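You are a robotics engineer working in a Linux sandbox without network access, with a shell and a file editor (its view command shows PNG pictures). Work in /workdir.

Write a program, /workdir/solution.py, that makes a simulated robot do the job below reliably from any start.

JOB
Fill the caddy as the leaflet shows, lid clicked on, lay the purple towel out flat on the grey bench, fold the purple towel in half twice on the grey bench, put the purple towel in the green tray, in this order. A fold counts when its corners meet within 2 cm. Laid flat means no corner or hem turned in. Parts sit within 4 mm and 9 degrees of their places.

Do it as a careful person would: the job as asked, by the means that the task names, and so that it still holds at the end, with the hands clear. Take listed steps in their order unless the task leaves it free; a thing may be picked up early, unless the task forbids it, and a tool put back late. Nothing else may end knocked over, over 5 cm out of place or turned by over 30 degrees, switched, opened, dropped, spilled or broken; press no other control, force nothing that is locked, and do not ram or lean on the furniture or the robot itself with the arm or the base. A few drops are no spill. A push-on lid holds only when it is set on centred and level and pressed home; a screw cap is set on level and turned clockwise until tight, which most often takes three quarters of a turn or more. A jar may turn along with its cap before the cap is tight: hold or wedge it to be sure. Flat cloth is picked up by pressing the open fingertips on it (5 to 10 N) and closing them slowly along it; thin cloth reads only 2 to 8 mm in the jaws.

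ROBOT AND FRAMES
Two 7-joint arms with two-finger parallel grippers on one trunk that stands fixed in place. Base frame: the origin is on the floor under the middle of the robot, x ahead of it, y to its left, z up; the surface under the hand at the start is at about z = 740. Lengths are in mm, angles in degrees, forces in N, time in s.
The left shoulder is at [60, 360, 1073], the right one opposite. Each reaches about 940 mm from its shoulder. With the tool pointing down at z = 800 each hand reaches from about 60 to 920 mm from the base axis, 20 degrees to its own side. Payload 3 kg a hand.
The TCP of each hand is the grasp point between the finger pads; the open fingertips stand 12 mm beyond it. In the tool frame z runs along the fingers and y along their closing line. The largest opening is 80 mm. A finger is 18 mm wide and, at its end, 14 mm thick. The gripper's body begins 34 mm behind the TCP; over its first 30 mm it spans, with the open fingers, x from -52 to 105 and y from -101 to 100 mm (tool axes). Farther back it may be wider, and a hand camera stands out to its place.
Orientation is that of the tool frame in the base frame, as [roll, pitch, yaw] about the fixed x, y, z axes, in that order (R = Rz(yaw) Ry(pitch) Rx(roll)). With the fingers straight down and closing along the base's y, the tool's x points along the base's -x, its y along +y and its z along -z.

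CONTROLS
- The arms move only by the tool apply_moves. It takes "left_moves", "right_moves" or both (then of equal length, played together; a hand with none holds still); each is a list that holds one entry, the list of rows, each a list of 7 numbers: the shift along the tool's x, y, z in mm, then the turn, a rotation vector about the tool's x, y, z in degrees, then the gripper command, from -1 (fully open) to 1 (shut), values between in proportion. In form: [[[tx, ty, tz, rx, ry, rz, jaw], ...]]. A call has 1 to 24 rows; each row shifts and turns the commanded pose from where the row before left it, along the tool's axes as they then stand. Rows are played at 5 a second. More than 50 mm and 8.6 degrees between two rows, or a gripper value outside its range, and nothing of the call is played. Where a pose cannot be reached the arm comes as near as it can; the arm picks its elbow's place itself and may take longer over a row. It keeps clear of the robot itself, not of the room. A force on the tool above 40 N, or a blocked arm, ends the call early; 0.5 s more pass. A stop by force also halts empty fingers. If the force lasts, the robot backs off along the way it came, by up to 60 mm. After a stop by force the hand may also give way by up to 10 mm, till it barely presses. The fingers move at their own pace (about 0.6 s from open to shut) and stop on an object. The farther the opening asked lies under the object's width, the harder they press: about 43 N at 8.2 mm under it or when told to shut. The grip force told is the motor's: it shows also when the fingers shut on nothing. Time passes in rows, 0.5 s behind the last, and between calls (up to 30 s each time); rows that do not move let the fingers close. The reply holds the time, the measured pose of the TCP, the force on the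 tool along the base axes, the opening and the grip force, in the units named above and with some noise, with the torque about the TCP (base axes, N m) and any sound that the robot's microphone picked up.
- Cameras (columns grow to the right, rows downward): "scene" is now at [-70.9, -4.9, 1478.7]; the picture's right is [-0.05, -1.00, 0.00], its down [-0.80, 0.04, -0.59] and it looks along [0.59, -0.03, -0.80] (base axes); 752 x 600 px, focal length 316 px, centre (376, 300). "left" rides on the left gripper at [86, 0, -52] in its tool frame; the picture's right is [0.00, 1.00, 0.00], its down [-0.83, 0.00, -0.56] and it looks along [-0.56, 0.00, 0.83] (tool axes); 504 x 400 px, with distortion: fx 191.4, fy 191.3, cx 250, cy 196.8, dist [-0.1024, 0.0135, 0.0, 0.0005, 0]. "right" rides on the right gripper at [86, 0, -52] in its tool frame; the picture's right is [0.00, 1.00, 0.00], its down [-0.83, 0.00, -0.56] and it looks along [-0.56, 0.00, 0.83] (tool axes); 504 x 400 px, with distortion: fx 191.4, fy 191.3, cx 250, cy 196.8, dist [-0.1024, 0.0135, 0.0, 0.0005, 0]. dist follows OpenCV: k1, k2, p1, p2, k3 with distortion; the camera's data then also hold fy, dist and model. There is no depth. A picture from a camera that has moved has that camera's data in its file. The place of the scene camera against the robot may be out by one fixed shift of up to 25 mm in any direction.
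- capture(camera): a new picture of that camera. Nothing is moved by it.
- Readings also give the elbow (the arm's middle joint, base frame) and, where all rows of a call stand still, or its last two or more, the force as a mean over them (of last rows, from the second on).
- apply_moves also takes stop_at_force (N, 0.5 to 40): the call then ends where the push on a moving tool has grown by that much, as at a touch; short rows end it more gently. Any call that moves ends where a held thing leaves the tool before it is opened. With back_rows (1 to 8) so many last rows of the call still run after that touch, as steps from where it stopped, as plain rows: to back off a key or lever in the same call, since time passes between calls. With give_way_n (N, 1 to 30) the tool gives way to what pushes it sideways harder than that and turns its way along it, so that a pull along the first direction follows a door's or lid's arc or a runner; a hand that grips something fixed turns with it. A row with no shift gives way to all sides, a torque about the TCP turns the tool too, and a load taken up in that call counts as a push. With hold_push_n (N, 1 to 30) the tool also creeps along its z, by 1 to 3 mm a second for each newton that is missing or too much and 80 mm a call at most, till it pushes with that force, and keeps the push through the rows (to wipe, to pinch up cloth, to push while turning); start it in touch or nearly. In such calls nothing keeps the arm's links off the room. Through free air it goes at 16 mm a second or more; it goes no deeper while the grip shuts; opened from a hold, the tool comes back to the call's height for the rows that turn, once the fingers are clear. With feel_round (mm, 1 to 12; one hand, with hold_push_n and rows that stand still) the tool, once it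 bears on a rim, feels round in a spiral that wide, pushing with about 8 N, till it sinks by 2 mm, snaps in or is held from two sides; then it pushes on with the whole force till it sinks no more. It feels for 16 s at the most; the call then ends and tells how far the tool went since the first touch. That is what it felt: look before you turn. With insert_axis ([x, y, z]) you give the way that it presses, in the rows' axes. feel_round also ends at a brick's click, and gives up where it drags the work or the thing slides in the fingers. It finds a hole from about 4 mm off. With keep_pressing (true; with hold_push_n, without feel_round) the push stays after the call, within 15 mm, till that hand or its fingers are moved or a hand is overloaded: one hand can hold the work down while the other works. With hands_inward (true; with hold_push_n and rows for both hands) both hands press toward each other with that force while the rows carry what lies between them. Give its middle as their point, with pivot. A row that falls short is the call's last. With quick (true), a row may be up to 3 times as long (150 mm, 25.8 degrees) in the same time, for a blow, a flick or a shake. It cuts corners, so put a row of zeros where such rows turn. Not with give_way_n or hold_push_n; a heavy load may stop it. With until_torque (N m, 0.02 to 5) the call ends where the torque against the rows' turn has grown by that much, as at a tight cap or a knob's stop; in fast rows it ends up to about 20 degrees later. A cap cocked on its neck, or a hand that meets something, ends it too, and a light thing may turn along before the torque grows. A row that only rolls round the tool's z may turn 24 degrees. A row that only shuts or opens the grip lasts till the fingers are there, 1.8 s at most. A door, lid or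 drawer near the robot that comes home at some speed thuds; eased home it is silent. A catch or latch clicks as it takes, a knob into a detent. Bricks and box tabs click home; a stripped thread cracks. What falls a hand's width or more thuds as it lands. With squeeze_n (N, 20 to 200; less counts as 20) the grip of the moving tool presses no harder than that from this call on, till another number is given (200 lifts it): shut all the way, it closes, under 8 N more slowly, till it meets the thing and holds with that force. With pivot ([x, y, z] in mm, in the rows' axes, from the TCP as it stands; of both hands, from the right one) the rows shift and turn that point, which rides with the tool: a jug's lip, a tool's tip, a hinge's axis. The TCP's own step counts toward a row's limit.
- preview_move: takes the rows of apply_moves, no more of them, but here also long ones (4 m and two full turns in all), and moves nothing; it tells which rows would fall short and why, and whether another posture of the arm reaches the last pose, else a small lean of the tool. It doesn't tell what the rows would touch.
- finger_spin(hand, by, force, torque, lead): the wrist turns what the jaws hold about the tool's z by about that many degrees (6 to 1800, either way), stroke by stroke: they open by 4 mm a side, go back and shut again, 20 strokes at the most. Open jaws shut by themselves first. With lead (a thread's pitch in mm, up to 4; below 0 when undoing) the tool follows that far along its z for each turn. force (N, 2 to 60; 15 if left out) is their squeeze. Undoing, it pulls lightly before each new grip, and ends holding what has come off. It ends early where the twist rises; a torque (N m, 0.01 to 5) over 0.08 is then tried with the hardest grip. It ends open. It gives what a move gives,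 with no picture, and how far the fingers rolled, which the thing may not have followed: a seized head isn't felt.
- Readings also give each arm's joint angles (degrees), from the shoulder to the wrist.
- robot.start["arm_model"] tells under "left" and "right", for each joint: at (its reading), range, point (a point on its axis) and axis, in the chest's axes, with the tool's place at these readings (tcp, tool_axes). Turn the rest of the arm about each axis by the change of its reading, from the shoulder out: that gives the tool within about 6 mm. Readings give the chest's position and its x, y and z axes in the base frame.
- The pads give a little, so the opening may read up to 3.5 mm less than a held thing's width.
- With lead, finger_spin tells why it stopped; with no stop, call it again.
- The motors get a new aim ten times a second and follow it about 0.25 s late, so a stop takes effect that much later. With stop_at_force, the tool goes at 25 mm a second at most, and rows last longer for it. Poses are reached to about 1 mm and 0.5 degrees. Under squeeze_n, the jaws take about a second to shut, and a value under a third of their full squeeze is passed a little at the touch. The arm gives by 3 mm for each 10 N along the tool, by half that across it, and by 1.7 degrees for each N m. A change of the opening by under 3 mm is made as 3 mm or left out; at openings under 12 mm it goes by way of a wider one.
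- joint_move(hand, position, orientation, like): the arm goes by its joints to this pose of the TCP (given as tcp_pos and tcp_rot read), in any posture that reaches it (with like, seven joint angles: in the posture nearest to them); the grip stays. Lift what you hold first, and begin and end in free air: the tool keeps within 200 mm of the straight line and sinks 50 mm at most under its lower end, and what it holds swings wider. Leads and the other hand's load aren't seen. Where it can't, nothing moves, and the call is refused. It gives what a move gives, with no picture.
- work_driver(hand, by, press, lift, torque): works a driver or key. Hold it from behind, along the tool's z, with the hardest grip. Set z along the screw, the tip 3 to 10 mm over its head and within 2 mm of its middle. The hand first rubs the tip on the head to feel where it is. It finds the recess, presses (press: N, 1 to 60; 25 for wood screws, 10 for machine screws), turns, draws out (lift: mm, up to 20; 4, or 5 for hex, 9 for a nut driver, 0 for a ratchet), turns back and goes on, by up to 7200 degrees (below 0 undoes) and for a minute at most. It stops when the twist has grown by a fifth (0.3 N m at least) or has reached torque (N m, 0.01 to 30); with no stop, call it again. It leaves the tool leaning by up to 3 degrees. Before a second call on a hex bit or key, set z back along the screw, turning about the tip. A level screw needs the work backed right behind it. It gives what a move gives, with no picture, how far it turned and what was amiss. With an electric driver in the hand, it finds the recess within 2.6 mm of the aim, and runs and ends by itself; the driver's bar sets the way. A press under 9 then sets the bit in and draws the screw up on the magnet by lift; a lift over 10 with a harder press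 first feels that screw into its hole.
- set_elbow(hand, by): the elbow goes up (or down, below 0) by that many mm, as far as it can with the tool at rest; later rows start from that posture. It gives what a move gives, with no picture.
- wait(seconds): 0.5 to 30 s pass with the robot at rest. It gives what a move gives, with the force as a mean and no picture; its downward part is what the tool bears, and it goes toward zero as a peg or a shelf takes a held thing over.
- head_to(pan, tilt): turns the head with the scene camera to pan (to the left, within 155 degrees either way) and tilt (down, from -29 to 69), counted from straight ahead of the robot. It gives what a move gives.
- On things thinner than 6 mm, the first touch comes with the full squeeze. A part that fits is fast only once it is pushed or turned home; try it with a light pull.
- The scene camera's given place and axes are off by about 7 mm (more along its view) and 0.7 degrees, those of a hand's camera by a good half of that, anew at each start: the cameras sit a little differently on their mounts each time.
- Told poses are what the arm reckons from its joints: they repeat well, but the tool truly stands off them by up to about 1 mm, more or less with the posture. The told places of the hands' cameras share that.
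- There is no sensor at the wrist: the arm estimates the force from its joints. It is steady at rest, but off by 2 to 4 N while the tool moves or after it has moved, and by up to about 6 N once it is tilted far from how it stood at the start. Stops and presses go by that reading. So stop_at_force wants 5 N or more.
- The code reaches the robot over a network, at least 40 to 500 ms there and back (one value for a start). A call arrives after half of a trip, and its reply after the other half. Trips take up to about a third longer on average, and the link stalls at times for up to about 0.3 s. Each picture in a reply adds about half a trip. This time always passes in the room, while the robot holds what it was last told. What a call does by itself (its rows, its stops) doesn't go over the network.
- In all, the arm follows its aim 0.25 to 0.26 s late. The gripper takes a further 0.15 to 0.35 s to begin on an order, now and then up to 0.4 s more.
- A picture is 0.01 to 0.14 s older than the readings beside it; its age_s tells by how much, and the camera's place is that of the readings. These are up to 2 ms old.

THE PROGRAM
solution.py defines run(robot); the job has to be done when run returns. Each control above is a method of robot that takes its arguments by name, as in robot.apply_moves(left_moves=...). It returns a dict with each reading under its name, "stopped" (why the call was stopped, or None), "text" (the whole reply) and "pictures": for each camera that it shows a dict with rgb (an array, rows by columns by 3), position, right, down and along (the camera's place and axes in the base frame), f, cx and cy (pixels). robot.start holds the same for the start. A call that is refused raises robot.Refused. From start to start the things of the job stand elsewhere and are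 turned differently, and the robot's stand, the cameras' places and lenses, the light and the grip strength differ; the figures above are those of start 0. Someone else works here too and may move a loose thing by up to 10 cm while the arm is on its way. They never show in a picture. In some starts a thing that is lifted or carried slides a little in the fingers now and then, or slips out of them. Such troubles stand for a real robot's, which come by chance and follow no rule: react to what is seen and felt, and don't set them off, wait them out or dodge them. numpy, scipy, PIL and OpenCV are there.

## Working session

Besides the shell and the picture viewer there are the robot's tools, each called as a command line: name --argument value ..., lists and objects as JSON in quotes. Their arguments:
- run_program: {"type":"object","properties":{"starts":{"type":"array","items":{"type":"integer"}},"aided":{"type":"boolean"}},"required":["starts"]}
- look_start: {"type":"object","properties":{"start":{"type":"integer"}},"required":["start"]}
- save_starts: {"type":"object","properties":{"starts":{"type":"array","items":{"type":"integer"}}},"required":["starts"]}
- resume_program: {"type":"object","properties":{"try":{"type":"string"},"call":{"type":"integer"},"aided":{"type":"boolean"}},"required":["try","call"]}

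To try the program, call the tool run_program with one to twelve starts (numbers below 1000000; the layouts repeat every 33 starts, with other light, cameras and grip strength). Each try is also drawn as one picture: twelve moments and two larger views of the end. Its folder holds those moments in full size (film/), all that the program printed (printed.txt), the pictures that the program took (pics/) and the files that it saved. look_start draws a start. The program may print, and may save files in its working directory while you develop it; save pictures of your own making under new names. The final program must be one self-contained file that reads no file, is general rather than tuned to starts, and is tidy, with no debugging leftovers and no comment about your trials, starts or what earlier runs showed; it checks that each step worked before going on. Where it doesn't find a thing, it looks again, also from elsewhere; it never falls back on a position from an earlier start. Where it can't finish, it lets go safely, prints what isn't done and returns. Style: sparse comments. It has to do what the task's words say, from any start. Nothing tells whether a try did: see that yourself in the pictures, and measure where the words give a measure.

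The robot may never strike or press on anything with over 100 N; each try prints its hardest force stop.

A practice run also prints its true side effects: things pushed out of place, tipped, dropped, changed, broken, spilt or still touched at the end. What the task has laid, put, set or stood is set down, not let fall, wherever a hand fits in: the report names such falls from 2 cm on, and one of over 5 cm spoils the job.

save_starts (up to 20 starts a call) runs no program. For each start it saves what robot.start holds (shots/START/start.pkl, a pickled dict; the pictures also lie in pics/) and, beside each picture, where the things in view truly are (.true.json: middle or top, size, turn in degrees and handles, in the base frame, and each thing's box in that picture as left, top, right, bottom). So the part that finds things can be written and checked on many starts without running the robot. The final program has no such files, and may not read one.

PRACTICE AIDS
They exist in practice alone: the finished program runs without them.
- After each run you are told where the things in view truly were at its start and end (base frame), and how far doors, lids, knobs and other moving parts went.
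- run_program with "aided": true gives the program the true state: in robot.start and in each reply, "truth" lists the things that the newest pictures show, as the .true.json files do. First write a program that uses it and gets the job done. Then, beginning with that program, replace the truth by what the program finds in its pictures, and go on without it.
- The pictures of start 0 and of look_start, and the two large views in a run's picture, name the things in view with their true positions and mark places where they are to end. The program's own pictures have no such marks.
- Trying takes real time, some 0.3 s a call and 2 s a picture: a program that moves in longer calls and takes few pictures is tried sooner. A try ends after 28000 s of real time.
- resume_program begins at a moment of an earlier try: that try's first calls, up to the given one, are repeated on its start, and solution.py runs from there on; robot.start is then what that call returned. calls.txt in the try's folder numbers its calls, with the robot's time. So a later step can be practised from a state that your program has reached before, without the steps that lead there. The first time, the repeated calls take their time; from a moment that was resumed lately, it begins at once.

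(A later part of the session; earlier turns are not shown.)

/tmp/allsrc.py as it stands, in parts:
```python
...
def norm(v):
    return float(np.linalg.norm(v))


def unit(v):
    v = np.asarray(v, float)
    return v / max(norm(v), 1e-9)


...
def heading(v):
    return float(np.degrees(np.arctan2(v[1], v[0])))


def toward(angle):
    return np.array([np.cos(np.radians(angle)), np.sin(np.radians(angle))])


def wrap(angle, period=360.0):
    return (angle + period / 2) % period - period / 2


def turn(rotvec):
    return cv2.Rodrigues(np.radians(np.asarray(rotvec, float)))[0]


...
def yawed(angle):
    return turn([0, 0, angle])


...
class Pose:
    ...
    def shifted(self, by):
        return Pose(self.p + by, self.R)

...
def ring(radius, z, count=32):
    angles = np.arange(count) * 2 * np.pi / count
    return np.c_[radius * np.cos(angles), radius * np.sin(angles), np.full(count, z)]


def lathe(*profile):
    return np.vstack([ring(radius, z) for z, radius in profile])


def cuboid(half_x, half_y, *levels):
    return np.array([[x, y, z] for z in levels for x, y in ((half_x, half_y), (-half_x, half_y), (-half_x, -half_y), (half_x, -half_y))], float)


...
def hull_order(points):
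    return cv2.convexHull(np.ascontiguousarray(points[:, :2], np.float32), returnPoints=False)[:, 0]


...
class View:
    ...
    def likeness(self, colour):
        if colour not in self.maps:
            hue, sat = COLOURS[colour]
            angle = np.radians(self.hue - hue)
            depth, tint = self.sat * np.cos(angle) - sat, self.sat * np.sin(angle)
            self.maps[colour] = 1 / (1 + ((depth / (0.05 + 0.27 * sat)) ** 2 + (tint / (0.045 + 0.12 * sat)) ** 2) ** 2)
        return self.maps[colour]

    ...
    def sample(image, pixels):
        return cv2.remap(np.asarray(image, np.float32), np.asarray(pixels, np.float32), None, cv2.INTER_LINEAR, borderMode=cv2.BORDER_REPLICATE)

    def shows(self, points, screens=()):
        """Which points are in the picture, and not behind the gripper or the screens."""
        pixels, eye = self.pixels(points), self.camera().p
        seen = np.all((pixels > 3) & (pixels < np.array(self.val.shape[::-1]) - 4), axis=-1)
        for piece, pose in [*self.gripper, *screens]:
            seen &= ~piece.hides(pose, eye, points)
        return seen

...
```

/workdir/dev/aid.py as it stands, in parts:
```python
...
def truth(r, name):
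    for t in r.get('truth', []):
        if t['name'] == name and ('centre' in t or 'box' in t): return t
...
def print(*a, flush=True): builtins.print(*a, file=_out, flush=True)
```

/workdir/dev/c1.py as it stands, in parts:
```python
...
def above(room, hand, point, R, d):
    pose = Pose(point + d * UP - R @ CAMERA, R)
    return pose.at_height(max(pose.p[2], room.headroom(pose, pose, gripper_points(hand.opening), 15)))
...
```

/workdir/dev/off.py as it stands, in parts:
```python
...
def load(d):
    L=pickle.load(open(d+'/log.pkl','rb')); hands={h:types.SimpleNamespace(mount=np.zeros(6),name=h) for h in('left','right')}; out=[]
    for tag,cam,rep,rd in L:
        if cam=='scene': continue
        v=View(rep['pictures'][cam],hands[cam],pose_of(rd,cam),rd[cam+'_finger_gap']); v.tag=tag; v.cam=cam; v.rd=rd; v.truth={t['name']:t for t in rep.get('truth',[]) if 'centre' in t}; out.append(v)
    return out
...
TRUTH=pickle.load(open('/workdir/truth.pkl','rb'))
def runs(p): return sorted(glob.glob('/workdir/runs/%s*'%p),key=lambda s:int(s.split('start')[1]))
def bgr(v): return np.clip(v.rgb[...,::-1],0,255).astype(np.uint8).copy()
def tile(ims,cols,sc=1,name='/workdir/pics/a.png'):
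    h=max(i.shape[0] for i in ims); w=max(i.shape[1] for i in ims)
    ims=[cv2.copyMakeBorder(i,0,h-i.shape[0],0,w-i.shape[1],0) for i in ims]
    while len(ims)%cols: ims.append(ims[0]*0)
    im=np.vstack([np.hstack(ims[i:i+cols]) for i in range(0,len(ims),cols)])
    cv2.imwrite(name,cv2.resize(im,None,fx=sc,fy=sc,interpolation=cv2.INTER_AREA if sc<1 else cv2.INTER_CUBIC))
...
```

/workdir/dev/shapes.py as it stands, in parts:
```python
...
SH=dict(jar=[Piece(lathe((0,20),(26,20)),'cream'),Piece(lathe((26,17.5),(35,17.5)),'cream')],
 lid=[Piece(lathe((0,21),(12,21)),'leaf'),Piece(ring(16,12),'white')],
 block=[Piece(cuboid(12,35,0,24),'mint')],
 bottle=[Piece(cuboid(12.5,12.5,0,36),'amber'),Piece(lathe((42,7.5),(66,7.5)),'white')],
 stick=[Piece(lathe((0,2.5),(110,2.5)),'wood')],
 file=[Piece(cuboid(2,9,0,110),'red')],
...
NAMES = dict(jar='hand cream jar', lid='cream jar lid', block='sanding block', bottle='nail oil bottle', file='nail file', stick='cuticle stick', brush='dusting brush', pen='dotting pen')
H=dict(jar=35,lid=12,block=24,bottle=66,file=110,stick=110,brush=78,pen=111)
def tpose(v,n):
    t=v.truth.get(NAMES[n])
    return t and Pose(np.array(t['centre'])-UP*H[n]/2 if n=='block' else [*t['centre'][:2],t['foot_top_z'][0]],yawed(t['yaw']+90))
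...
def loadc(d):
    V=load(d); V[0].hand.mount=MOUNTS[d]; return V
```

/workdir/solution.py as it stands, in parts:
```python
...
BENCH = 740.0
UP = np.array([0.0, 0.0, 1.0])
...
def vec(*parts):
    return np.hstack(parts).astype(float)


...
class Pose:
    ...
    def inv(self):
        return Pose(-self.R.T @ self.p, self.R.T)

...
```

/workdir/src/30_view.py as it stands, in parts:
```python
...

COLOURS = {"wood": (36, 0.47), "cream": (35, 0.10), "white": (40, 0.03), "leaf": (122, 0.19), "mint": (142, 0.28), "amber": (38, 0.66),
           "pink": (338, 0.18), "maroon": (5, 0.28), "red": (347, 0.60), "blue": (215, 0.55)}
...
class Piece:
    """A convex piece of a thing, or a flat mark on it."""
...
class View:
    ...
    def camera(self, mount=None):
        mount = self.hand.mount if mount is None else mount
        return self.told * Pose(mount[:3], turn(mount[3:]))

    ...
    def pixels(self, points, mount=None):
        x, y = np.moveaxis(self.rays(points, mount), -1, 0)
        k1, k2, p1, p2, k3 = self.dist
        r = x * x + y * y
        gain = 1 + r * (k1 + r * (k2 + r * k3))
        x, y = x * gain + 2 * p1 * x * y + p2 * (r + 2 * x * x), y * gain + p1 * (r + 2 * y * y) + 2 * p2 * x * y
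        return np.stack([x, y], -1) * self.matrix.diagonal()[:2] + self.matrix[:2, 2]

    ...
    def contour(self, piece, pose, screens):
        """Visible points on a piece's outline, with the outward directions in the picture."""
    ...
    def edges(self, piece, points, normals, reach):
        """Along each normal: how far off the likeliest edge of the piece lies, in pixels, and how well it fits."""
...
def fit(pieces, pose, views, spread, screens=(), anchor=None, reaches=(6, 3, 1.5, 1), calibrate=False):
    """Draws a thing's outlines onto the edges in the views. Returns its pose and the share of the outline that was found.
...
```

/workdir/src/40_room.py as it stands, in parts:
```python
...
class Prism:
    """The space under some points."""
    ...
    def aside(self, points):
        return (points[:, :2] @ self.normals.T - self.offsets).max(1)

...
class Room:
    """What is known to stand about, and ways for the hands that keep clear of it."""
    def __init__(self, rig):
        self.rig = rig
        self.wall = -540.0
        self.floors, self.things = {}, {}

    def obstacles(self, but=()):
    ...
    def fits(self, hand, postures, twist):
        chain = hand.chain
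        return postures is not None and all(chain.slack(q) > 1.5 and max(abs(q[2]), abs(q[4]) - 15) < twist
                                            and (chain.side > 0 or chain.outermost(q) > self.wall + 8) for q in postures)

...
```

View /workdir/pics/a.png

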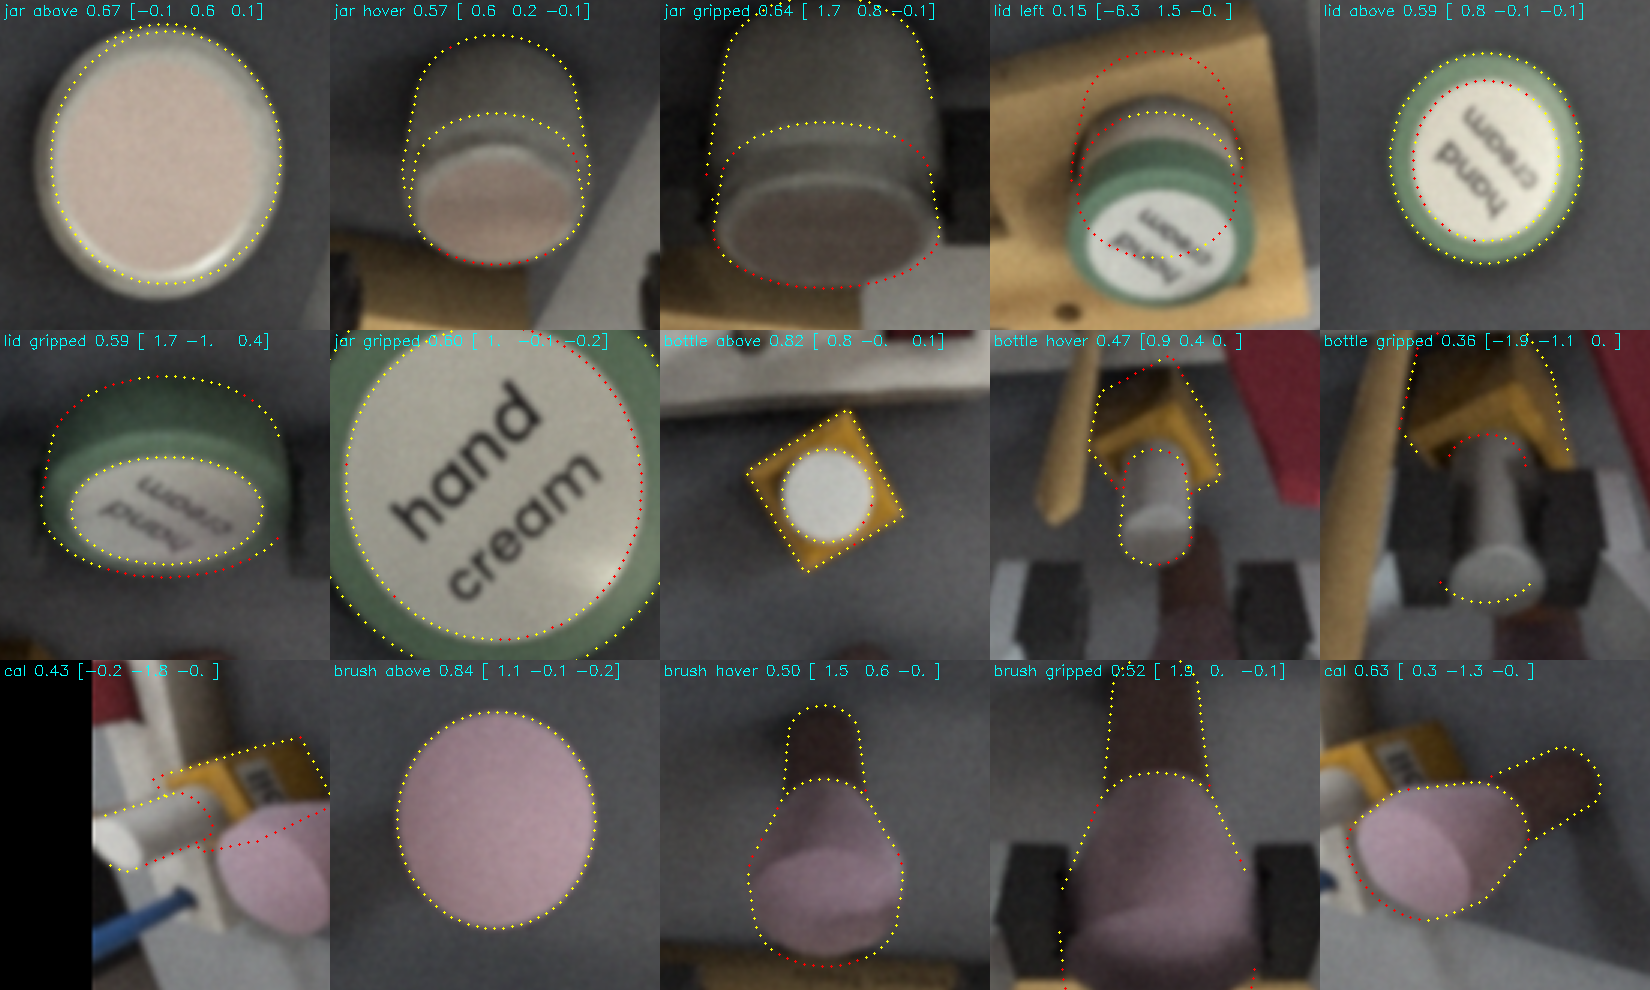

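```bash
cd /workdir/dev; sed -i 's/"cream": (35, 0.10)/"cream": (22, 0.14)/; s/"white": (40, 0.03)/"white": (45, 0.05)/' ../src/30_view.py; cat > v3.py <<'E'
from shapes import *
np.set_printoptions(precision=2)
PR=dict(jar=[('white',[(0,19.5),(26,20)]),('white',[(28,18.5),(35,18.5)]),('cream',[(34,15.5)])],
 lid=[('leaf',[(0,21),(12,21)]),('white',[(12,16.5)])],
 block=[('mint',[(0,12,35),(24,12,35)])],
 bottle=[('amber',[(0,12.5,12.5),(36,12.5,12.5)]),('white',[(42,7.5),(66,7.5)])],
 brush=[('maroon',[(0,11),(42,11)]),('pink',[(42,12),(64,17),(74,14.5)])],
 stick=[('wood',[(20,2.5),(104,2.5),(110,1)])],
 file=[('red',[(20,2,9),(104,2,9),(110,2,5)])],
 pen=[('blue',[(20,4),(85,4)]),(None,[(86,3.5),(98,1.5)]),(None,[(98,.8),(111,.8)])])
def build(pr): return [Piece(np.vstack([ring(l[1],l[0]) if len(l)==2 else cuboid(l[1],l[2],l[0]) for l in lv]),c) for c,lv in pr]
ALL=[loadc(d) for d in runs('017')+runs('018')]
for n in sys.argv[1:]:
    pr=[(c,np.array(lv,float)) for c,lv in PR[n]]; sets=[]
    pin=n in('stick','file','pen')
    for V in ALL:
        P0=tpose(V[0],n) or tpose(V[1],n); t0=(V[0].truth.get(NAMES[n]) or V[1].truth.get(NAMES[n]))
        if t0['tilt']>3: continue
        vs=[]
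        for v in V:
            if v.tag==n+' gripped': break
            if tpose(v,n) and norm(tpose(v,n).p-P0.p)<1.1 and norm(v.camera().p-P0([0,0,H[n]/2]))<(190 if pin else 170): vs.append(v)
        if len(vs)>1: sets.append([vs[-8:],P0])
    for it in range(5):
        pcs=build(pr); A=[[] for _ in pr]; sc=[]
        for S in sets:
            vs,P=S
            scr=[(p,tpose(vs[-1],m)) for m in SH if m!=n and tpose(vs[-1],m) for p in SH[m] if p.solid]
            P,s=fit(pcs,P,vs,[2,2,.01,3,3,3] if pin else [2,2,.01,.01,.01,3],scr,reaches=(3,1.5) if it==0 else (1.5,1)); S[1]=P; sc.append(s)
            hid=scr+[(p,P) for p in pcs if p.solid]
            for v in vs:
                for k,p in enumerate(pcs):
                    pts,nr,_=v.contour(p,P,hid)
                    if not len(pts): continue
                    off,m=v.edges(p,pts,nr,2 if it<3 else 1.2); loc=P.inv()(pts); lv=pr[k][1]
                    W=np.stack([np.interp(loc[:,2],lv[:,0],e) for e in np.eye(len(lv))],1)
                    rad=loc*[1,1,0]; rad/=np.linalg.norm(rad,axis=1,keepdims=True)
                    dirs=[loc*0+UP,rad] if lv.shape[1]==2 else [loc*0+UP,loc*[1,0,0]/lv[0,1],loc*[0,1,0]/lv[0,2]]
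                    J=np.stack([((v.pixels(P(loc+.1*d))-v.pixels(pts))*nr).sum(1)*10 for d in dirs],1)
                    A[k].append(np.c_[(W[:,:,None]*J[:,None,:]).reshape(len(W),-1),off,m])
        for k,a in enumerate(A):
            a=np.vstack(a); J,o,m=a[:,:-2],a[:,-2],a[:,-1]; x=np.zeros(J.shape[1])
            for _ in range(6):
                w=m/(1+((o-J@x)/.8)**2); x=np.linalg.solve(J.T*w@J+10*np.eye(len(x)),J.T*w@o)
            pr[k][1][:]+=x.reshape(pr[k][1].shape)
    print(n,len(sets),np.round(sc,2),[(c,lv.round(1).tolist()) for c,lv in pr])
    print('   err',np.array([(S[1]([0,0,H[n]/2])-(S[0][0].truth[NAMES[n]]['centre']))[:2] for S in sets]).T.round(1).tolist())
E
time python v3.py jar lid block bottle brush stick file pen
```

```text
jar 12 [0.64 0.53 0.56 0.59 0.71 0.57 0.64 0.57 0.62 0.66 0.49 0.63] [('white', [[2.2, 20.1], [26.0, 20.1]]), ('white', [[28.6, 20.1], [32.8, 18.9]]), ('cream', [[35.4, 16.4]])]
   err [[-0.2, -0.2, -0.2, -0.9, -0.7, -0.1, 1.0, 0.8, 1.0, -0.0, 0.6, 1.0], [1.1, -0.2, -0.9, 0.6, 1.1, 0.5, 0.4, 1.2, -0.2, 0.1, 0.3, 1.2]]
lid 12 [0.72 0.72 0.69 0.82 0.76 0.73 0.84 0.82 0.79 0.86 0.57 0.79] [('leaf', [[0.5, 20.9], [12.4, 20.8]]), ('white', [[13.0, 16.0]])]
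   err [[-0.0, -0.0, 0.1, -0.9, -0.6, 0.4, 0.9, 0.9, 1.0, 0.0, 0.1, 1.2], [1.2, -0.7, -1.1, 0.6, 1.1, 0.2, 0.5, 0.9, 0.0, 0.1, 0.4, 1.3]]
block 10 [0.83 0.66 0.61 0.87 0.81 0.81 0.81 0.85 0.8  0.76] [('mint', [[1.3, 11.8, 34.7], [24.3, 11.8, 34.7]])]
   err [[-0.1, -0.3, 0.1, -0.8, -0.8, -0.0, 1.3, 0.2, -0.1, 1.3], [1.7, -0.2, -1.0, 0.5, 1.1, 0.8, 0.1, 0.3, -0.3, 0.7]]
bottle 12 [0.52 0.66 0.55 0.73 0.65 0.68 0.4  0.5  0.63 0.68 0.58 0.67] [('amber', [[1.9, 12.4, 12.4], [34.9, 12.6, 12.6]]), ('white', [[42.1, 8.0], [66.5, 7.4]])]
   err [[-0.0, -0.2, 0.1, -0.8, -0.8, 0.1, 1.0, 1.1, 1.0, 0.1, 1.1, 1.4], [1.2, -0.5, -0.3, 0.3, 1.7, -0.1, 0.4, 0.8, 0.3, 0.4, 0.2, 1.4]]
brush 11 [0.57 0.54 0.62 0.6  0.54 0.56 0.39 0.55 0.68 0.68 0.74] [('maroon', [[1.5, 10.7], [42.0, 10.9]]), ('pink', [[40.8, 10.5], [63.0, 17.0], [72.8, 15.4]])]
   err [[-0.1, 0.3, 0.4, -0.6, 0.0, 0.3, 1.3, 1.0, 0.2, 1.3, 0.6], [1.2, -0.1, -0.2, 0.2, 0.9, 0.0, 1.0, 0.3, 0.5, 0.4, 1.4]]
stick 12 [0.16 0.19 0.16 0.26 0.83 0.48 0.   0.83 0.72 0.69 0.54 0.17] [('wood', [[19.9, 2.5], [105.8, 2.6], [110.4, 0.8]])]
   err [[0.5, -1.0, -0.9, -1.2, -0.6, 0.0, 0.0, 1.1, 2.2, 0.1, 2.4, 0.9], [0.9, -0.0, -0.7, 0.5, 1.9, 0.7, 0.0, 0.7, -0.1, -0.0, 2.3, 0.6]]
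file 12 [0.79 0.84 0.83 0.74 0.65 0.23 0.   0.8  0.58 0.71 0.55 0.34] [('red', [[20.2, 2.2, 8.8], [107.8, 1.9, 9.0], [110.8, 1.0, 5.6]])]
   err [[0.7, -0.3, -1.1, -1.0, -0.0, 0.8, 0.0, 1.3, 1.0, 0.5, 0.9, 1.8], [1.2, -0.1, -0.3, -0.0, 1.2, -3.4, 0.0, 1.0, 0.3, 1.7, -1.2, 1.0]]
pen 10 [0.24 0.37 0.68 0.39 0.48 0.26 0.76 0.68 0.75 0.02] [('blue', [[19.4, 3.2], [84.4, 3.8]]), (None, [[86.6, 3.0], [97.4, 2.6]]), (None, [[98.8, 0.9], [111.3, 0.5]])]
   err [[0.4, 0.7, 0.9, -0.9, 0.3, -0.1, 1.3, 0.9, 0.3, 3.0], [1.5, -0.5, -1.5, 0.0, 0.7, 0.7, 0.9, 1.0, 0.0, 0.4]]
real	1m39.323s
user	1m23.275s
sys	0m5.437s
```

```bash
cd /workdir/dev; cat > v4.py <<'E'
from shapes import *
def side(v,P,h,w,sc=5):
    """rectify on the vertical plane through the axis facing the camera"""
    d=unit(vec((v.camera().p-P.p)[:2],0)); u=np.cross(UP,d)
    a,b=np.meshgrid(np.arange(-w,w,1/sc),np.arange(h+12,-8,-1/sc))
    im=np.clip(v.sample(v.rgb,v.pixels(P.p+a[...,None]*u+b[...,None]*UP))[...,::-1]*1.25,0,255).astype(np.uint8).copy()
    for z in range(0,h+10,10): cv2.line(im,(0,(h+12-z)*sc),(12,(h+12-z)*sc),(0,255,255)); cv2.putText(im,str(z),(13,(h+12-z)*sc+3),0,.35,(0,255,255))
    return im
ALL=[loadc(d) for d in runs('017')+runs('018')]
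ims=[]
for n,w,k in (('jar',28,2),('pen',12,3),('stick',10,2),('file',16,1),('brush',24,1),('bottle',22,1)):
    c=[]
    for i,V in enumerate(ALL):
        for v in V:
            P=tpose(v,n)
            if P is None or v.truth[NAMES[n]]['tilt']>3: continue
            d=v.camera().p-P([0,0,H[n]/2]); el=np.degrees(np.arcsin(d[2]/norm(d)))
            if v.shows(P(np.array([[0,0,3],[0,0,H[n]+3],[w/2,0,H[n]/2],[-w/2,0,H[n]/2],[0,w/2,H[n]/2],[0,-w/2,H[n]/2]]))).all(): c.append((norm(d)/np.cos(np.radians(el))**2,i,el,v,P))
    c.sort(key=lambda x:x[0]); used=[]
    for x in c:
        if x[1] in used: continue
        used.append(x[1]); im=side(x[3],x[4],H[n],w); ims.append(cv2.copyMakeBorder(im,660-len(im),0,0,0,0)); print(n,x[3].tag,round(x[2]))
        if len(used)==k: break
cv2.imwrite('/workdir/pics/a.png',np.hstack(ims))
E
python v4.py
```

```text
jar jar over 22
jar lid pressed 28
pen file gripped 45
pen file gripped 45
pen pen gripped 53
stick lid above 38
stick lid above 41
file lid above 45
brush bottle gripped 36
bottle lid gripped 38
```

View /workdir/pics/a.png

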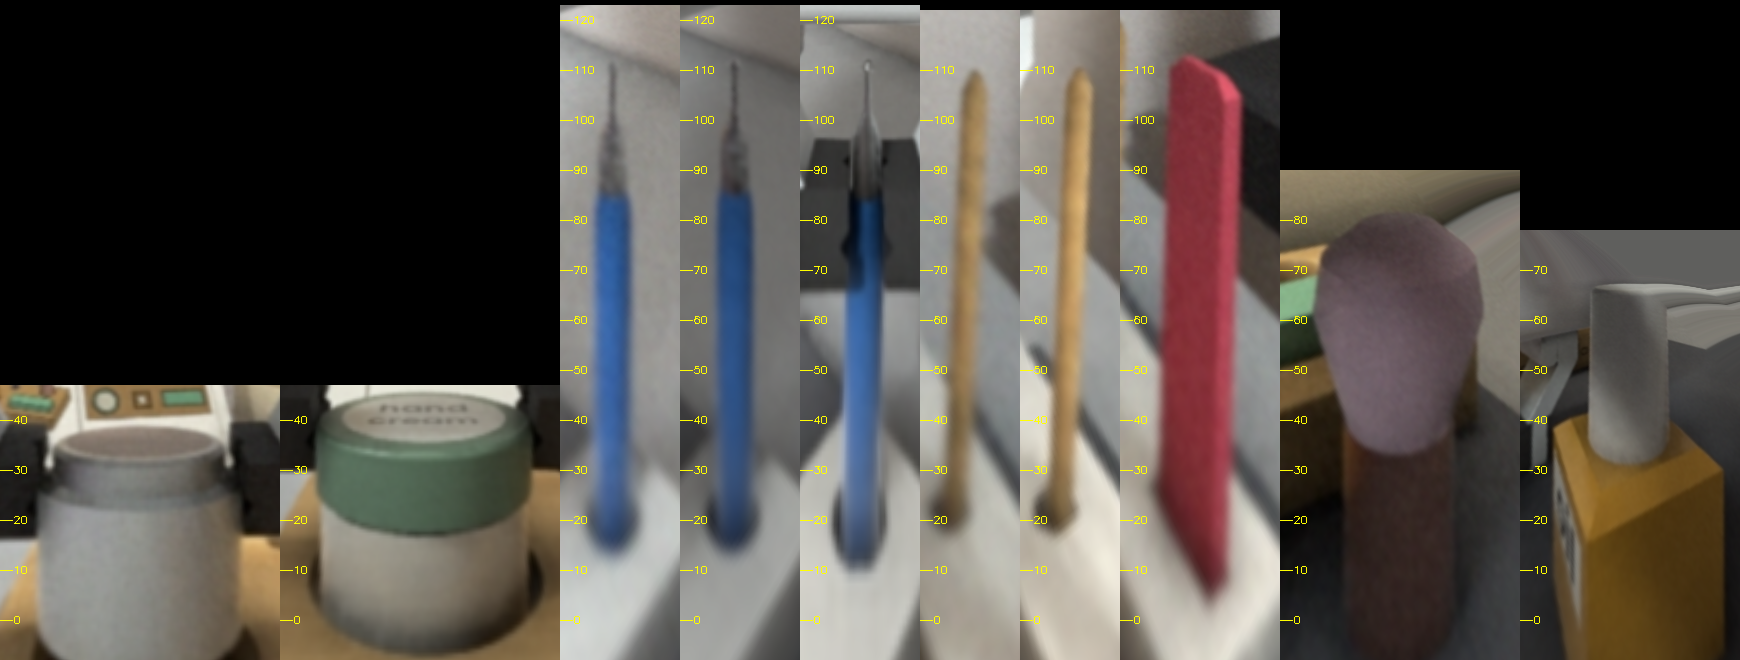

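```bash
cd /workdir/dev; cat > v5.py <<'E'
from shapes import *
ims=[]
for d in ('018_start17','018_start6','018_start20'):
    V=loadc(runs(d)[0])
    for t in ('stick lifted','stick over','file lifted','file over','pen lifted','pen over'):
        v=[v for v in V if v.tag==t][0]; c=v.pixels(v.tool([0,0,70])).round().astype(int)
        ims.append(cv2.resize(bgr(v)[c[1]-35:c[1]+35,c[0]-30:c[0]+30],None,fx=4,fy=4,interpolation=cv2.INTER_CUBIC))
tile(ims,6)
E
python v5.py
```

```text
(no output)
```

View /workdir/pics/a.png

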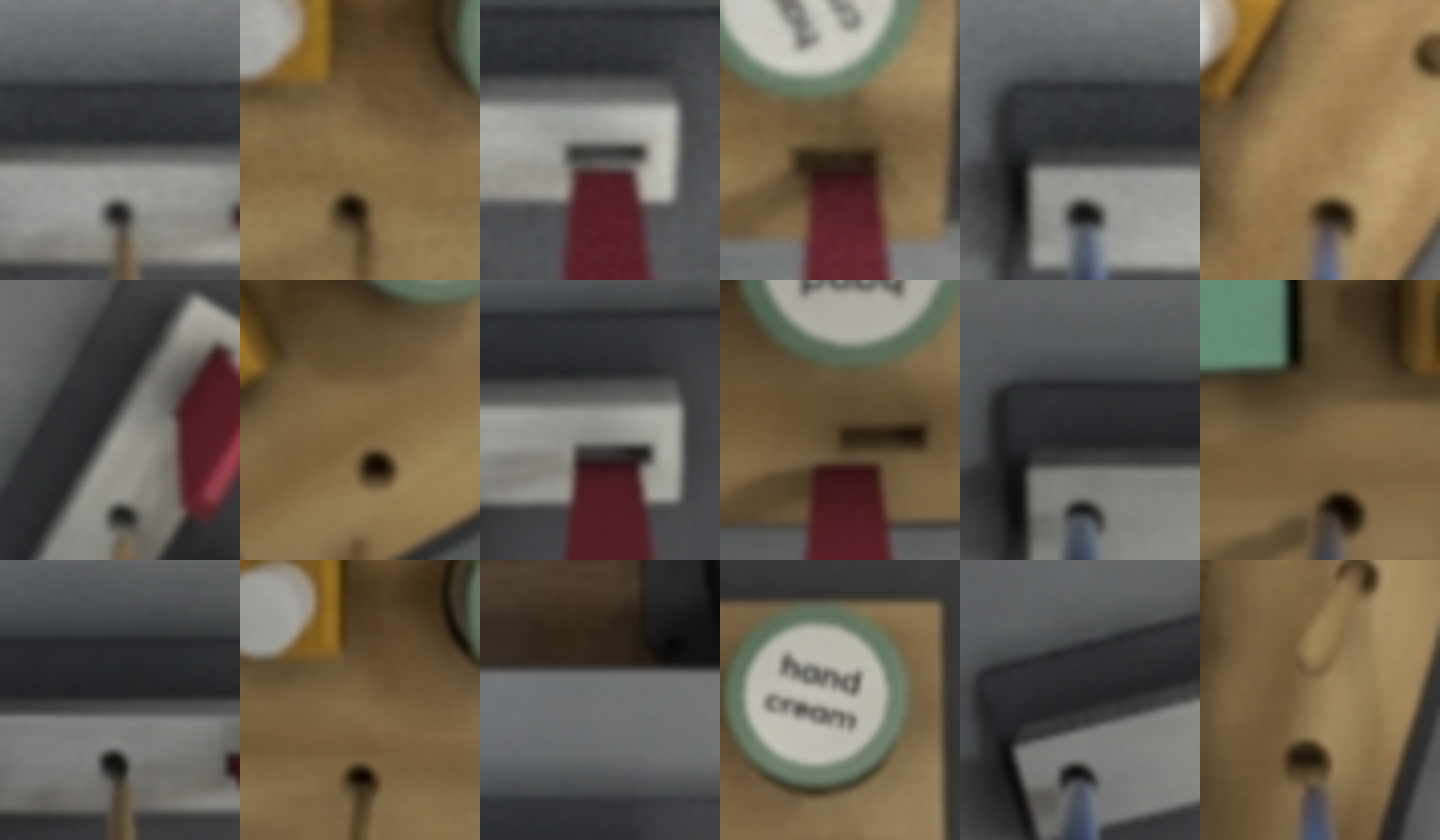

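```bash
cd /workdir/dev; python - <<'E'
from off import *
rows=[]
for s in range(33):
    T=TRUTH[s]; c=np.array(T['wooden caddy']['centre'][:2]); st=pickle.load(open('/workdir/shots/%d/start.pkl'%s,'rb'))
    def box(n):
        t=T.get(n)
        if t is None or 'size' not in t: return None
        return Pose(t['centre'],yawed(t['yaw']))(cuboid(t['size'][0]/2,t['size'][1]/2,0))[:,:2]-c
    l=box('caddy leaflet'); t=T['caddy leaflet']; ridge=np.array(t['centre'][:2])-c+np.outer([-210,210],toward(t['yaw']))
    b=box('laundry bin'); sh=[k for k in T if 'shirt' in k]
    print(s,c,T['wooden caddy']['yaw'],'leaf foot',l[np.argsort(l[:,0])[:2]].round().tolist(),'ridge',ridge.round().tolist(),'bin',None if b is None else b[:,0].min().round(),sh and (np.array(T[sh[0]]['centre'][:2])-c),st['left_tcp_pos'],st['right_tcp_pos'][:2])
E
```

```text
0 [ 558. -353.] -90.0 leaf foot [[118.0, 492.0], [140.0, 72.0]] ridge [[214.0, 497.0], [236.0, 77.0]] bin None [204. 738.] [670.6, 17.3, 1006.4] [482.1, -364.1]
1 [ 558. -253.] -90.0 leaf foot [[89.0, 90.0], [198.0, 496.0]] ridge [[291.0, 471.0], [183.0, 65.0]] bin 94.0 [] [507.5, 113.2, 1054.9] [512.7, -298.4]
2 [ 558. -253.] -90.0 leaf foot [[99.0, 467.0], [179.0, 54.0]] ridge [[194.0, 485.0], [274.0, 73.0]] bin 120.0 [] [489.0, 185.6, 1087.6] [520.3, -319.2]
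3 [ 558. -353.] -90.0 leaf foot [[66.0, 163.0], [125.0, 579.0]] ridge [[220.0, 566.0], [162.0, 150.0]] bin None [] [408.5, 43.4, 1075.2] [458.5, -363.9]
4 [ 558. -253.] -90.0 leaf foot [[133.0, -6.0], [162.0, 413.0]] ridge [[259.0, 406.0], [229.0, -12.0]] bin None [] [544.6, 139.9, 1008.6] [444.0, -261.9]
5 [ 558. -253.] -90.0 leaf foot [[113.0, 159.0], [164.0, 576.0]] ridge [[260.0, 564.0], [208.0, 148.0]] bin None [] [550.4, 157.2, 1042.8] [479.2, -382.1]
6 [ 558. -253.] -90.0 leaf foot [[97.0, 133.0], [170.0, 547.0]] ridge [[265.0, 530.0], [193.0, 116.0]] bin None [] [561.3, 189.5, 1073.2] [492.7, -303.1]
7 [ 558. -253.] -90.0 leaf foot [[83.0, 162.0], [105.0, 582.0]] ridge [[201.0, 577.0], [179.0, 157.0]] bin 97.0 [] [603.6, 222.5, 1092.0] [552.8, -365.6]
8 [ 558. -253.] -90.0 leaf foot [[96.0, 31.0], [169.0, 445.0]] ridge [[264.0, 428.0], [192.0, 14.0]] bin None [] [558.6, 197.0, 1081.0] [468.8, -312.0]
9 [ 558. -353.] -90.0 leaf foot [[104.0, 502.0], [163.0, 86.0]] ridge [[200.0, 515.0], [258.0, 99.0]] bin 96.0 [] [478.7, 79.6, 1055.3] [467.4, -434.4]
10 [ 558. -253.] -90.0 leaf foot [[87.0, 51.0], [203.0, 454.0]] ridge [[296.0, 428.0], [180.0, 24.0]] bin None [] [598.8, 141.0, 1043.4] [475.1, -247.6]
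11 [ 608. -303.] -90.0 leaf foot [[100.0, 56.0], [173.0, 470.0]] ridge [[268.0, 453.0], [196.0, 39.0]] bin None [204. 739.] [592.7, 135.7, 1025.9] [424.3, -351.2]
12 [ 558. -253.] -90.0 leaf foot [[100.0, 405.0], [216.0, 2.0]] ridge [[193.0, 432.0], [309.0, 28.0]] bin 120.0 [] [585.2, 134.4, 1000.2] [560.2, -347.9]
13 [ 558. -253.] -90.0 leaf foot [[93.0, 435.0], [137.0, 17.0]] ridge [[189.0, 445.0], [233.0, 27.0]] bin 123.0 [] [528.8, 181.9, 1005.5] [535.0, -373.2]
14 [ 558. -253.] -90.0 leaf foot [[150.0, 407.0], [179.0, -12.0]] ridge [[246.0, 413.0], [276.0, -5.0]] bin None [204. 739.] [605.7, 224.9, 1082.1] [516.2, -255.2]
15 [ 558. -303.] -90.0 leaf foot [[88.0, 428.0], [103.0, 8.0]] ridge [[185.0, 431.0], [199.0, 11.0]] bin 96.0 [204. 739.] [638.9, 120.7, 1030.5] [603.5, -344.2]
16 [ 558. -253.] -90.0 leaf foot [[82.0, 145.0], [219.0, 542.0]] ridge [[310.0, 511.0], [174.0, 113.0]] bin 137.0 [] [552.2, 118.4, 1099.0] [586.1, -273.0]
17 [ 558. -253.] -90.0 leaf foot [[110.0, 424.0], [219.0, 18.0]] ridge [[204.0, 449.0], [312.0, 43.0]] bin None [] [590.0, 147.1, 1094.0] [458.4, -236.8]
18 [ 558. -253.] -90.0 leaf foot [[138.0, 454.0], [145.0, 34.0]] ridge [[234.0, 456.0], [242.0, 36.0]] bin 100.0 [] [671.7, 162.7, 1037.7] [542.5, -281.0]
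19 [ 558. -353.] -90.0 leaf foot [[144.0, 458.0], [166.0, 38.0]] ridge [[240.0, 463.0], [262.0, 43.0]] bin 130.0 [] [406.3, 59.5, 1076.6] [567.6, -408.8]
20 [ 558. -253.] -90.0 leaf foot [[144.0, 15.0], [188.0, 433.0]] ridge [[284.0, 423.0], [240.0, 5.0]] bin 148.0 [] [506.4, 181.6, 1072.4] [566.9, -263.7]
21 [ 558. -253.] -90.0 leaf foot [[115.0, 415.0], [122.0, -5.0]] ridge [[211.0, 417.0], [219.0, -3.0]] bin None [204. 739.] [627.8, 241.8, 1007.6] [612.2, -272.9]
22 [ 558. -353.] -90.0 leaf foot [[38.0, 551.0], [154.0, 148.0]] ridge [[131.0, 578.0], [247.0, 174.0]] bin None [] [484.9, 5.1, 1036.8] [438.7, -460.8]
23 [ 558. -253.] -90.0 leaf foot [[102.0, 431.0], [189.0, 21.0]] ridge [[196.0, 451.0], [284.0, 41.0]] bin 148.0 [] [553.9, 147.2, 1003.6] [523.9, -275.4]
24 [ 558. -253.] -90.0 leaf foot [[108.0, 559.0], [130.0, 139.0]] ridge [[204.0, 564.0], [226.0, 144.0]] bin None [] [480.4, 69.8, 1003.3] [484.5, -321.7]
25 [ 558. -253.] -90.0 leaf foot [[90.0, 121.0], [184.0, 530.0]] ridge [[278.0, 509.0], [184.0, 99.0]] bin 123.0 [] [519.0, 148.0, 1099.4] [453.8, -285.4]
26 [ 558. -253.] -90.0 leaf foot [[117.0, 505.0], [183.0, 90.0]] ridge [[212.0, 520.0], [278.0, 106.0]] bin 138.0 [] [651.9, 165.4, 1096.6] [584.4, -314.2]
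27 [ 558. -353.] -90.0 leaf foot [[118.0, 40.0], [140.0, 460.0]] ridge [[236.0, 455.0], [214.0, 35.0]] bin None [] [519.1, 18.5, 1013.6] [475.9, -459.3]
28 [ 558. -253.] -90.0 leaf foot [[87.0, 505.0], [138.0, 88.0]] ridge [[182.0, 516.0], [234.0, 100.0]] bin None [204. 738.] [646.4, 214.2, 1066.8] [443.0, -276.1]Traceback (most recent call last):
  File "<stdin>", line 9, in <module>
KeyError: 'caddy leaflet'
```

```bash
cd /workdir; python - <<'E'
s=open('src/40_room.py').read()
s=s.replace('''        self.floors, self.things = {}, {}
''','''        self.floors, self.things, self.seen = {}, {}, {}

    def note(self, thing, pose):
        thing.pose = pose
        solids = [piece for piece in thing.pieces if piece.solid]
        self.seen[thing.name] = [(piece, pose) for piece in solids]
        self.things[thing.name] = [Prism(pose(piece.points)) for piece in solids]

    def forget(self, name):
        self.things.pop(name, None)
        self.seen.pop(name, None)

    def screens(self, *but):
        return [screen for name, screens in self.seen.items() if name not in but for screen in screens]

    def level(self, places):
        """The height of what a thing at these places would lie on."""
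        return np.max([np.full(len(places), BENCH)] + [(floor.aside(places) < 0) * floor.top for floor in self.floors.values()], axis=0)
''')
open('src/40_room.py','w').write(s)
E
cat > src/45_search.py <<'E'


# ---------------------------------------------------------------- finding things

class Thing:
    """Its frame stands in the middle of its foot."""

    def __init__(self, name, pieces):
        self.name, self.pieces, self.pose = name, pieces, None
        self.points = np.vstack([piece.points for piece in pieces])
        self.height = float(self.points[:, 2].max())
        self.middle = vec(0, 0, self.height / 2)

    def stencils(self, rest, cell):
        """For each coloured piece: its colour, its height, and a stencil that answers to it as seen from above."""
        half = int(np.abs(rest(self.points)[:, :2]).max() / cell) + 6
        covered = np.zeros((2 * half + 1, 2 * half + 1), np.uint8)
        for piece in sorted(self.pieces, key=lambda piece: (-rest(piece.points)[:, 2].max(), piece.solid)):
            points = rest(piece.points)
            whole = cv2.fillConvexPoly(covered * 0, ((points[hull_order(points), :2] / cell + half) * 16).astype(np.int32), 1, cv2.LINE_8, 4)
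            inside, around = whole & ~covered, cv2.dilate(whole, np.ones((9, 9))) - cv2.dilate(whole, np.ones((3, 3)))
            covered |= whole
            if piece.colour and inside.sum() > 0.3 * whole.sum():
                yield piece.colour, round(points[:, 2].mean() / 3) * 3, (inside / inside.sum() - 0.8 * around / around.sum()).astype(np.float32)

    def search(self, views, room, turns, spread, cell=2.5):
        """The likeliest pose of the thing lying or standing in one of these ways, and how well it fits."""
        grid = np.stack(np.meshgrid(np.arange(250, 740, cell), np.arange(room.wall, room.wall + 800, cell)), -1)
        floor = room.level(grid.reshape(-1, 2)).reshape(grid.shape[:2])
        maps, rests = {}, [Pose(-vec((R @ self.middle)[:2], (self.points @ R.T)[:, 2].min()), R) for R in turns]

        def evidence(colour, height):
            total, count = 0, 0
            for view in views:
                pixels = view.pixels(np.dstack([grid, floor + height]))
                within = np.all((pixels > 0) & (pixels < [view.val.shape[1], 0.82 * view.val.shape[0]]), axis=-1)
                light = np.clip(view.val / np.percentile(view.val, 80) - 0.5, 0, 1) if colour in PALE else 1
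                total, count = total + within * view.sample(view.likeness(colour) * light, pixels), count + within
            return (total / np.maximum(count, 1)).astype(np.float32)

        best, which = np.full(floor.shape, -1.0), np.zeros(floor.shape, int)
        for i, rest in enumerate(rests):
            answer = 0
            for colour, height, stencil in self.stencils(rest, cell):
                if (colour, height) not in maps:
                    maps[colour, height] = evidence(colour, height)
                answer = answer + cv2.filter2D(maps[colour, height], -1, stencil)
            best, which = np.maximum(best, answer), np.where(answer > best, i, which)
        found = []
        for _ in range(3):
            at = np.unravel_index(best.argmax(), best.shape)
            pose = rests[which[at]].shifted(vec(grid[at], floor[at]))
            found.append(fit(self.pieces, pose, views, spread, room.screens(self.name), Pose(pose(self.middle))))
            best[np.linalg.norm(grid - grid[at], axis=-1) < 18] = -1
        return max(found, key=lambda one: one[1])
E
cat > src/50_parts.py <<'E'


# ---------------------------------------------------------------- the caddy and its parts

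CADDY_HEIGHT = 28.0
CAMERA = np.array([86.0, 0.0, -52.0])
ANY_WAY = tuple(range(0, 360, 15))
STANDING = (6, 6, 0.3, 0.2, 0.2, 6)


class Part(Thing):
    """Once a part is in place its frame lies like the caddy's, but for one of its turns.

    grip is the height that the fingertips go down to; a grasp is a yaw, a shift along the part and a width."""

    def __init__(self, name, pieces, pocket, depth, grip, grasps, turns=ANY_WAY, period=None, socket=None):
        super().__init__(name, pieces)
        self.depth, self.grip, self.grasps, self.turns, self.period, self.socket = depth, grip, grasps, turns, period, socket
        self.seat = vec(pocket, CADDY_HEIGHT - depth)

    def upright(self):
        return [yawed(angle) for angle in range(0, self.period or 1, 10)]

    def toppled(self):
        droop = 5.5 if self.name == "brush" else 0
        step = 4 if self.height > 100 else 12
        return [yawed(angle) @ turn([0, 90 - droop, 0]) for angle in range(0, 360, step)]


def all_round(width):
    return [(yaw, 0, width) for yaw in ANY_WAY]


def make_caddy():
    def pocket(x, y, *half):
        return Piece((cuboid(*half, CADDY_HEIGHT) if half[1:] else ring(half[0], CADDY_HEIGHT)) + [x, y, 0])

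    return Thing("caddy", [Piece(cuboid(50, 105, 0, CADDY_HEIGHT), "wood"), pocket(-20, 72, 22), pocket(-20, 12, 13.5, 13.5), pocket(-20, -60, 13, 36),
                           pocket(28, 78, 3, 10.5), pocket(28, 30, 4), pocket(28, -16, 5.5), pocket(28, -72, 13)])


def make_parts():
    """In the leaflet's order."""
    jar = [Piece(lathe((1, 19.5), (3, 20), (27, 20)), "white"), Piece(lathe((27, 18.6), (34.5, 18.6)), "white"), Piece(ring(16.2, 35), "cream")]
    lid = [Piece(lathe((0, 21), (11, 21), (12.3, 20.3)), "leaf"), Piece(ring(16, 12.5), "white")]
    bottle = [Piece(cuboid(12.5, 12.5, 1, 35.5), "amber"), Piece(lathe((40, 8), (66, 7.5)), "white")]
    stick = [Piece(lathe((0, 1.2), (8, 2.5), (105, 2.5), (110, 1)), "wood")]
    file = [Piece(np.vstack([cuboid(2, 9, 0, 106), cuboid(1.5, 5.5, 110.5)]), "red")]
    brush = [Piece(lathe((1, 10.8), (42, 11)), "maroon"), Piece(lathe((42, 11), (63, 17), (73, 15.4)), "pink")]
    pen = [Piece(lathe((0, 2.8), (35, 4), (85, 3.9)), "blue"), Piece(lathe((85, 3.3), (100, 1.3))), Piece(lathe((100, 0.7), (111, 0.7)))]
    block_grasps = [(yaw, shift, 24) for yaw in (90, 270) for shift in (0, -18, 18)] + [(0, 0, 70), (180, 0, 70)]
    return [
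        Part("jar", jar, (-20, 72), 12, 15, all_round(40)),
        Part("lid", lid, (-20, 72), -17, 2, all_round(42)),
        Part("block", [Piece(cuboid(11.8, 34.8, 0.3, 24), "mint")], (-20, -60), 12, 14, block_grasps, (0, 180), 180),
        Part("bottle", bottle, (-20, 12), 12, 46, all_round(15), (0,), 90),
        Part("stick", stick, (28, 30), 24, 72, all_round(5), socket=0),
        Part("file", file, (28, 78), 24, 72, [(0, 0, 18), (180, 0, 18)], (0, 180), 180, socket=38),
        Part("brush", brush, (28, -72), 12, 54, all_round(33)),
        Part("pen", pen, (28, -16), 24, 70, all_round(8), socket=-39),
    ]
E
cat > dev/v6.py <<'E'
from shapes import *
import time
def mkroom(c):
    room=Room(None); room.wall=c[1]-290; cad=make_caddy(); cad.pose=Pose([c[0],c[1],748])
    room.floors={'board':Prism(cad.pose(cuboid(165,120,-8,0)+[-105,0,0])),'caddy':Prism(cad.pose(cad.points))}
    room.seen['caddy']=[(cad.pieces[0],cad.pose)]
    return room
if __name__=='__main__':
  for d in runs('017')+runs('018'):
    V=loadc(d); S=V[:2]; room=mkroom(V[2].truth['wooden caddy']['centre']); out=[]; t0=time.time()
    for p in make_parts():
        if p.socket is not None: continue
        P,s=p.search(S,room,p.upright(),STANDING if p.name!='block' else (6,6,3,5,5,6)); T=tpose(V[0],p.name) or tpose(V[1],p.name)
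        out.append('%s %.2f e%.1f'%(p.name,s,norm((P.p-T.p)[:2]))+(' y%.1f'%wrap(heading(P.R[:,0])-heading(T.R[:,0]),p.period) if p.period else '')+(' t%.0f/%d'%(P.tilt,V[0].truth.get('sanding block',{}).get('tilt',-1)) if p.name=='block' else ''))
    print(d[-11:],' | '.join(out),'%.1fs'%(time.time()-t0))
E
cd dev; python v6.py
```

```text
/017_start0 jar 0.68 e1.1 | lid 0.68 e0.8 | block 0.75 e0.8 y-0.0 t2/0 | bottle 0.76 e0.7 y9.9 | brush 0.74 e0.6 1.8s
/017_start4 jar 0.63 e0.8 | lid 0.72 e1.0 | block 0.87 e1.0 y0.6 t0/0 | bottle 0.61 e0.4 y-1.5 | brush 0.74 e0.3 1.2s
017_start12 jar 0.54 e0.9 | lid 0.63 e1.4 | block 0.77 e2.8 y0.4 t2/0 | bottle 0.58 e0.2 y-11.0 | brush 0.68 e0.5 1.7s
017_start29 jar 0.57 e1.1 | lid 0.51 e0.7 | block 0.80 e1.6 y-0.2 t3/0 | bottle 0.64 e0.2 y-1.6 | brush 0.69 e0.2 1.3s
/018_start1 jar 0.61 e1.8 | lid 0.64 e1.4 | block 0.83 e2.4 y0.8 t3/0 | bottle 0.60 e1.0 y-2.4 | brush 0.74 e1.2 1.5s
/018_start3 jar 0.64 e0.5 | lid 0.54 e0.6 | block 0.79 e0.2 y0.8 t1/0 | bottle 0.70 e1.1 y-1.8 | brush 0.69 e0.9 1.6s
/018_start6 jar 0.62 e1.1 | lid 0.61 e0.3 | block 0.85 e0.2 y-0.5 t5/7 | bottle 0.59 e0.6 y-0.5 | brush 0.73 e0.7 1.6s
/018_start9 jar 0.62 e0.7 | lid 0.65 e0.2 | block 0.84 e0.6 y-0.4 t8/9 | bottle 0.69 e0.1 y-0.8 | brush 0.77 e0.6 1.6s
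018_start17 jar 0.60 e0.7 | lid 0.47 e0.7 | block 0.80 e2.3 y0.2 t2/0 | bottle 0.77 e0.8 y1.6 | brush 0.57 e1.4 1.7s
018_start20 jar 0.59 e1.2 | lid 0.63 e1.0 | block 0.74 e1.2 y1.1 t1/0 | bottle 0.54 e0.5 y-2.6 | brush 0.67 e0.3 1.6s
018_start27 jar 0.70 e1.5 | lid 0.81 e1.0 | block 0.83 e2.1 y0.6 t3/0 | bottle 0.65 e0.5 y-0.4 | brush 0.70 e1.5 1.7s
018_start32 jar 0.72 e1.1 | lid 0.74 e0.7 | block 0.82 e0.9 y-0.1 t1/0 | bottle 0.76 e1.1 y-0.9 | brush 0.78 e1.2 1.6s
```

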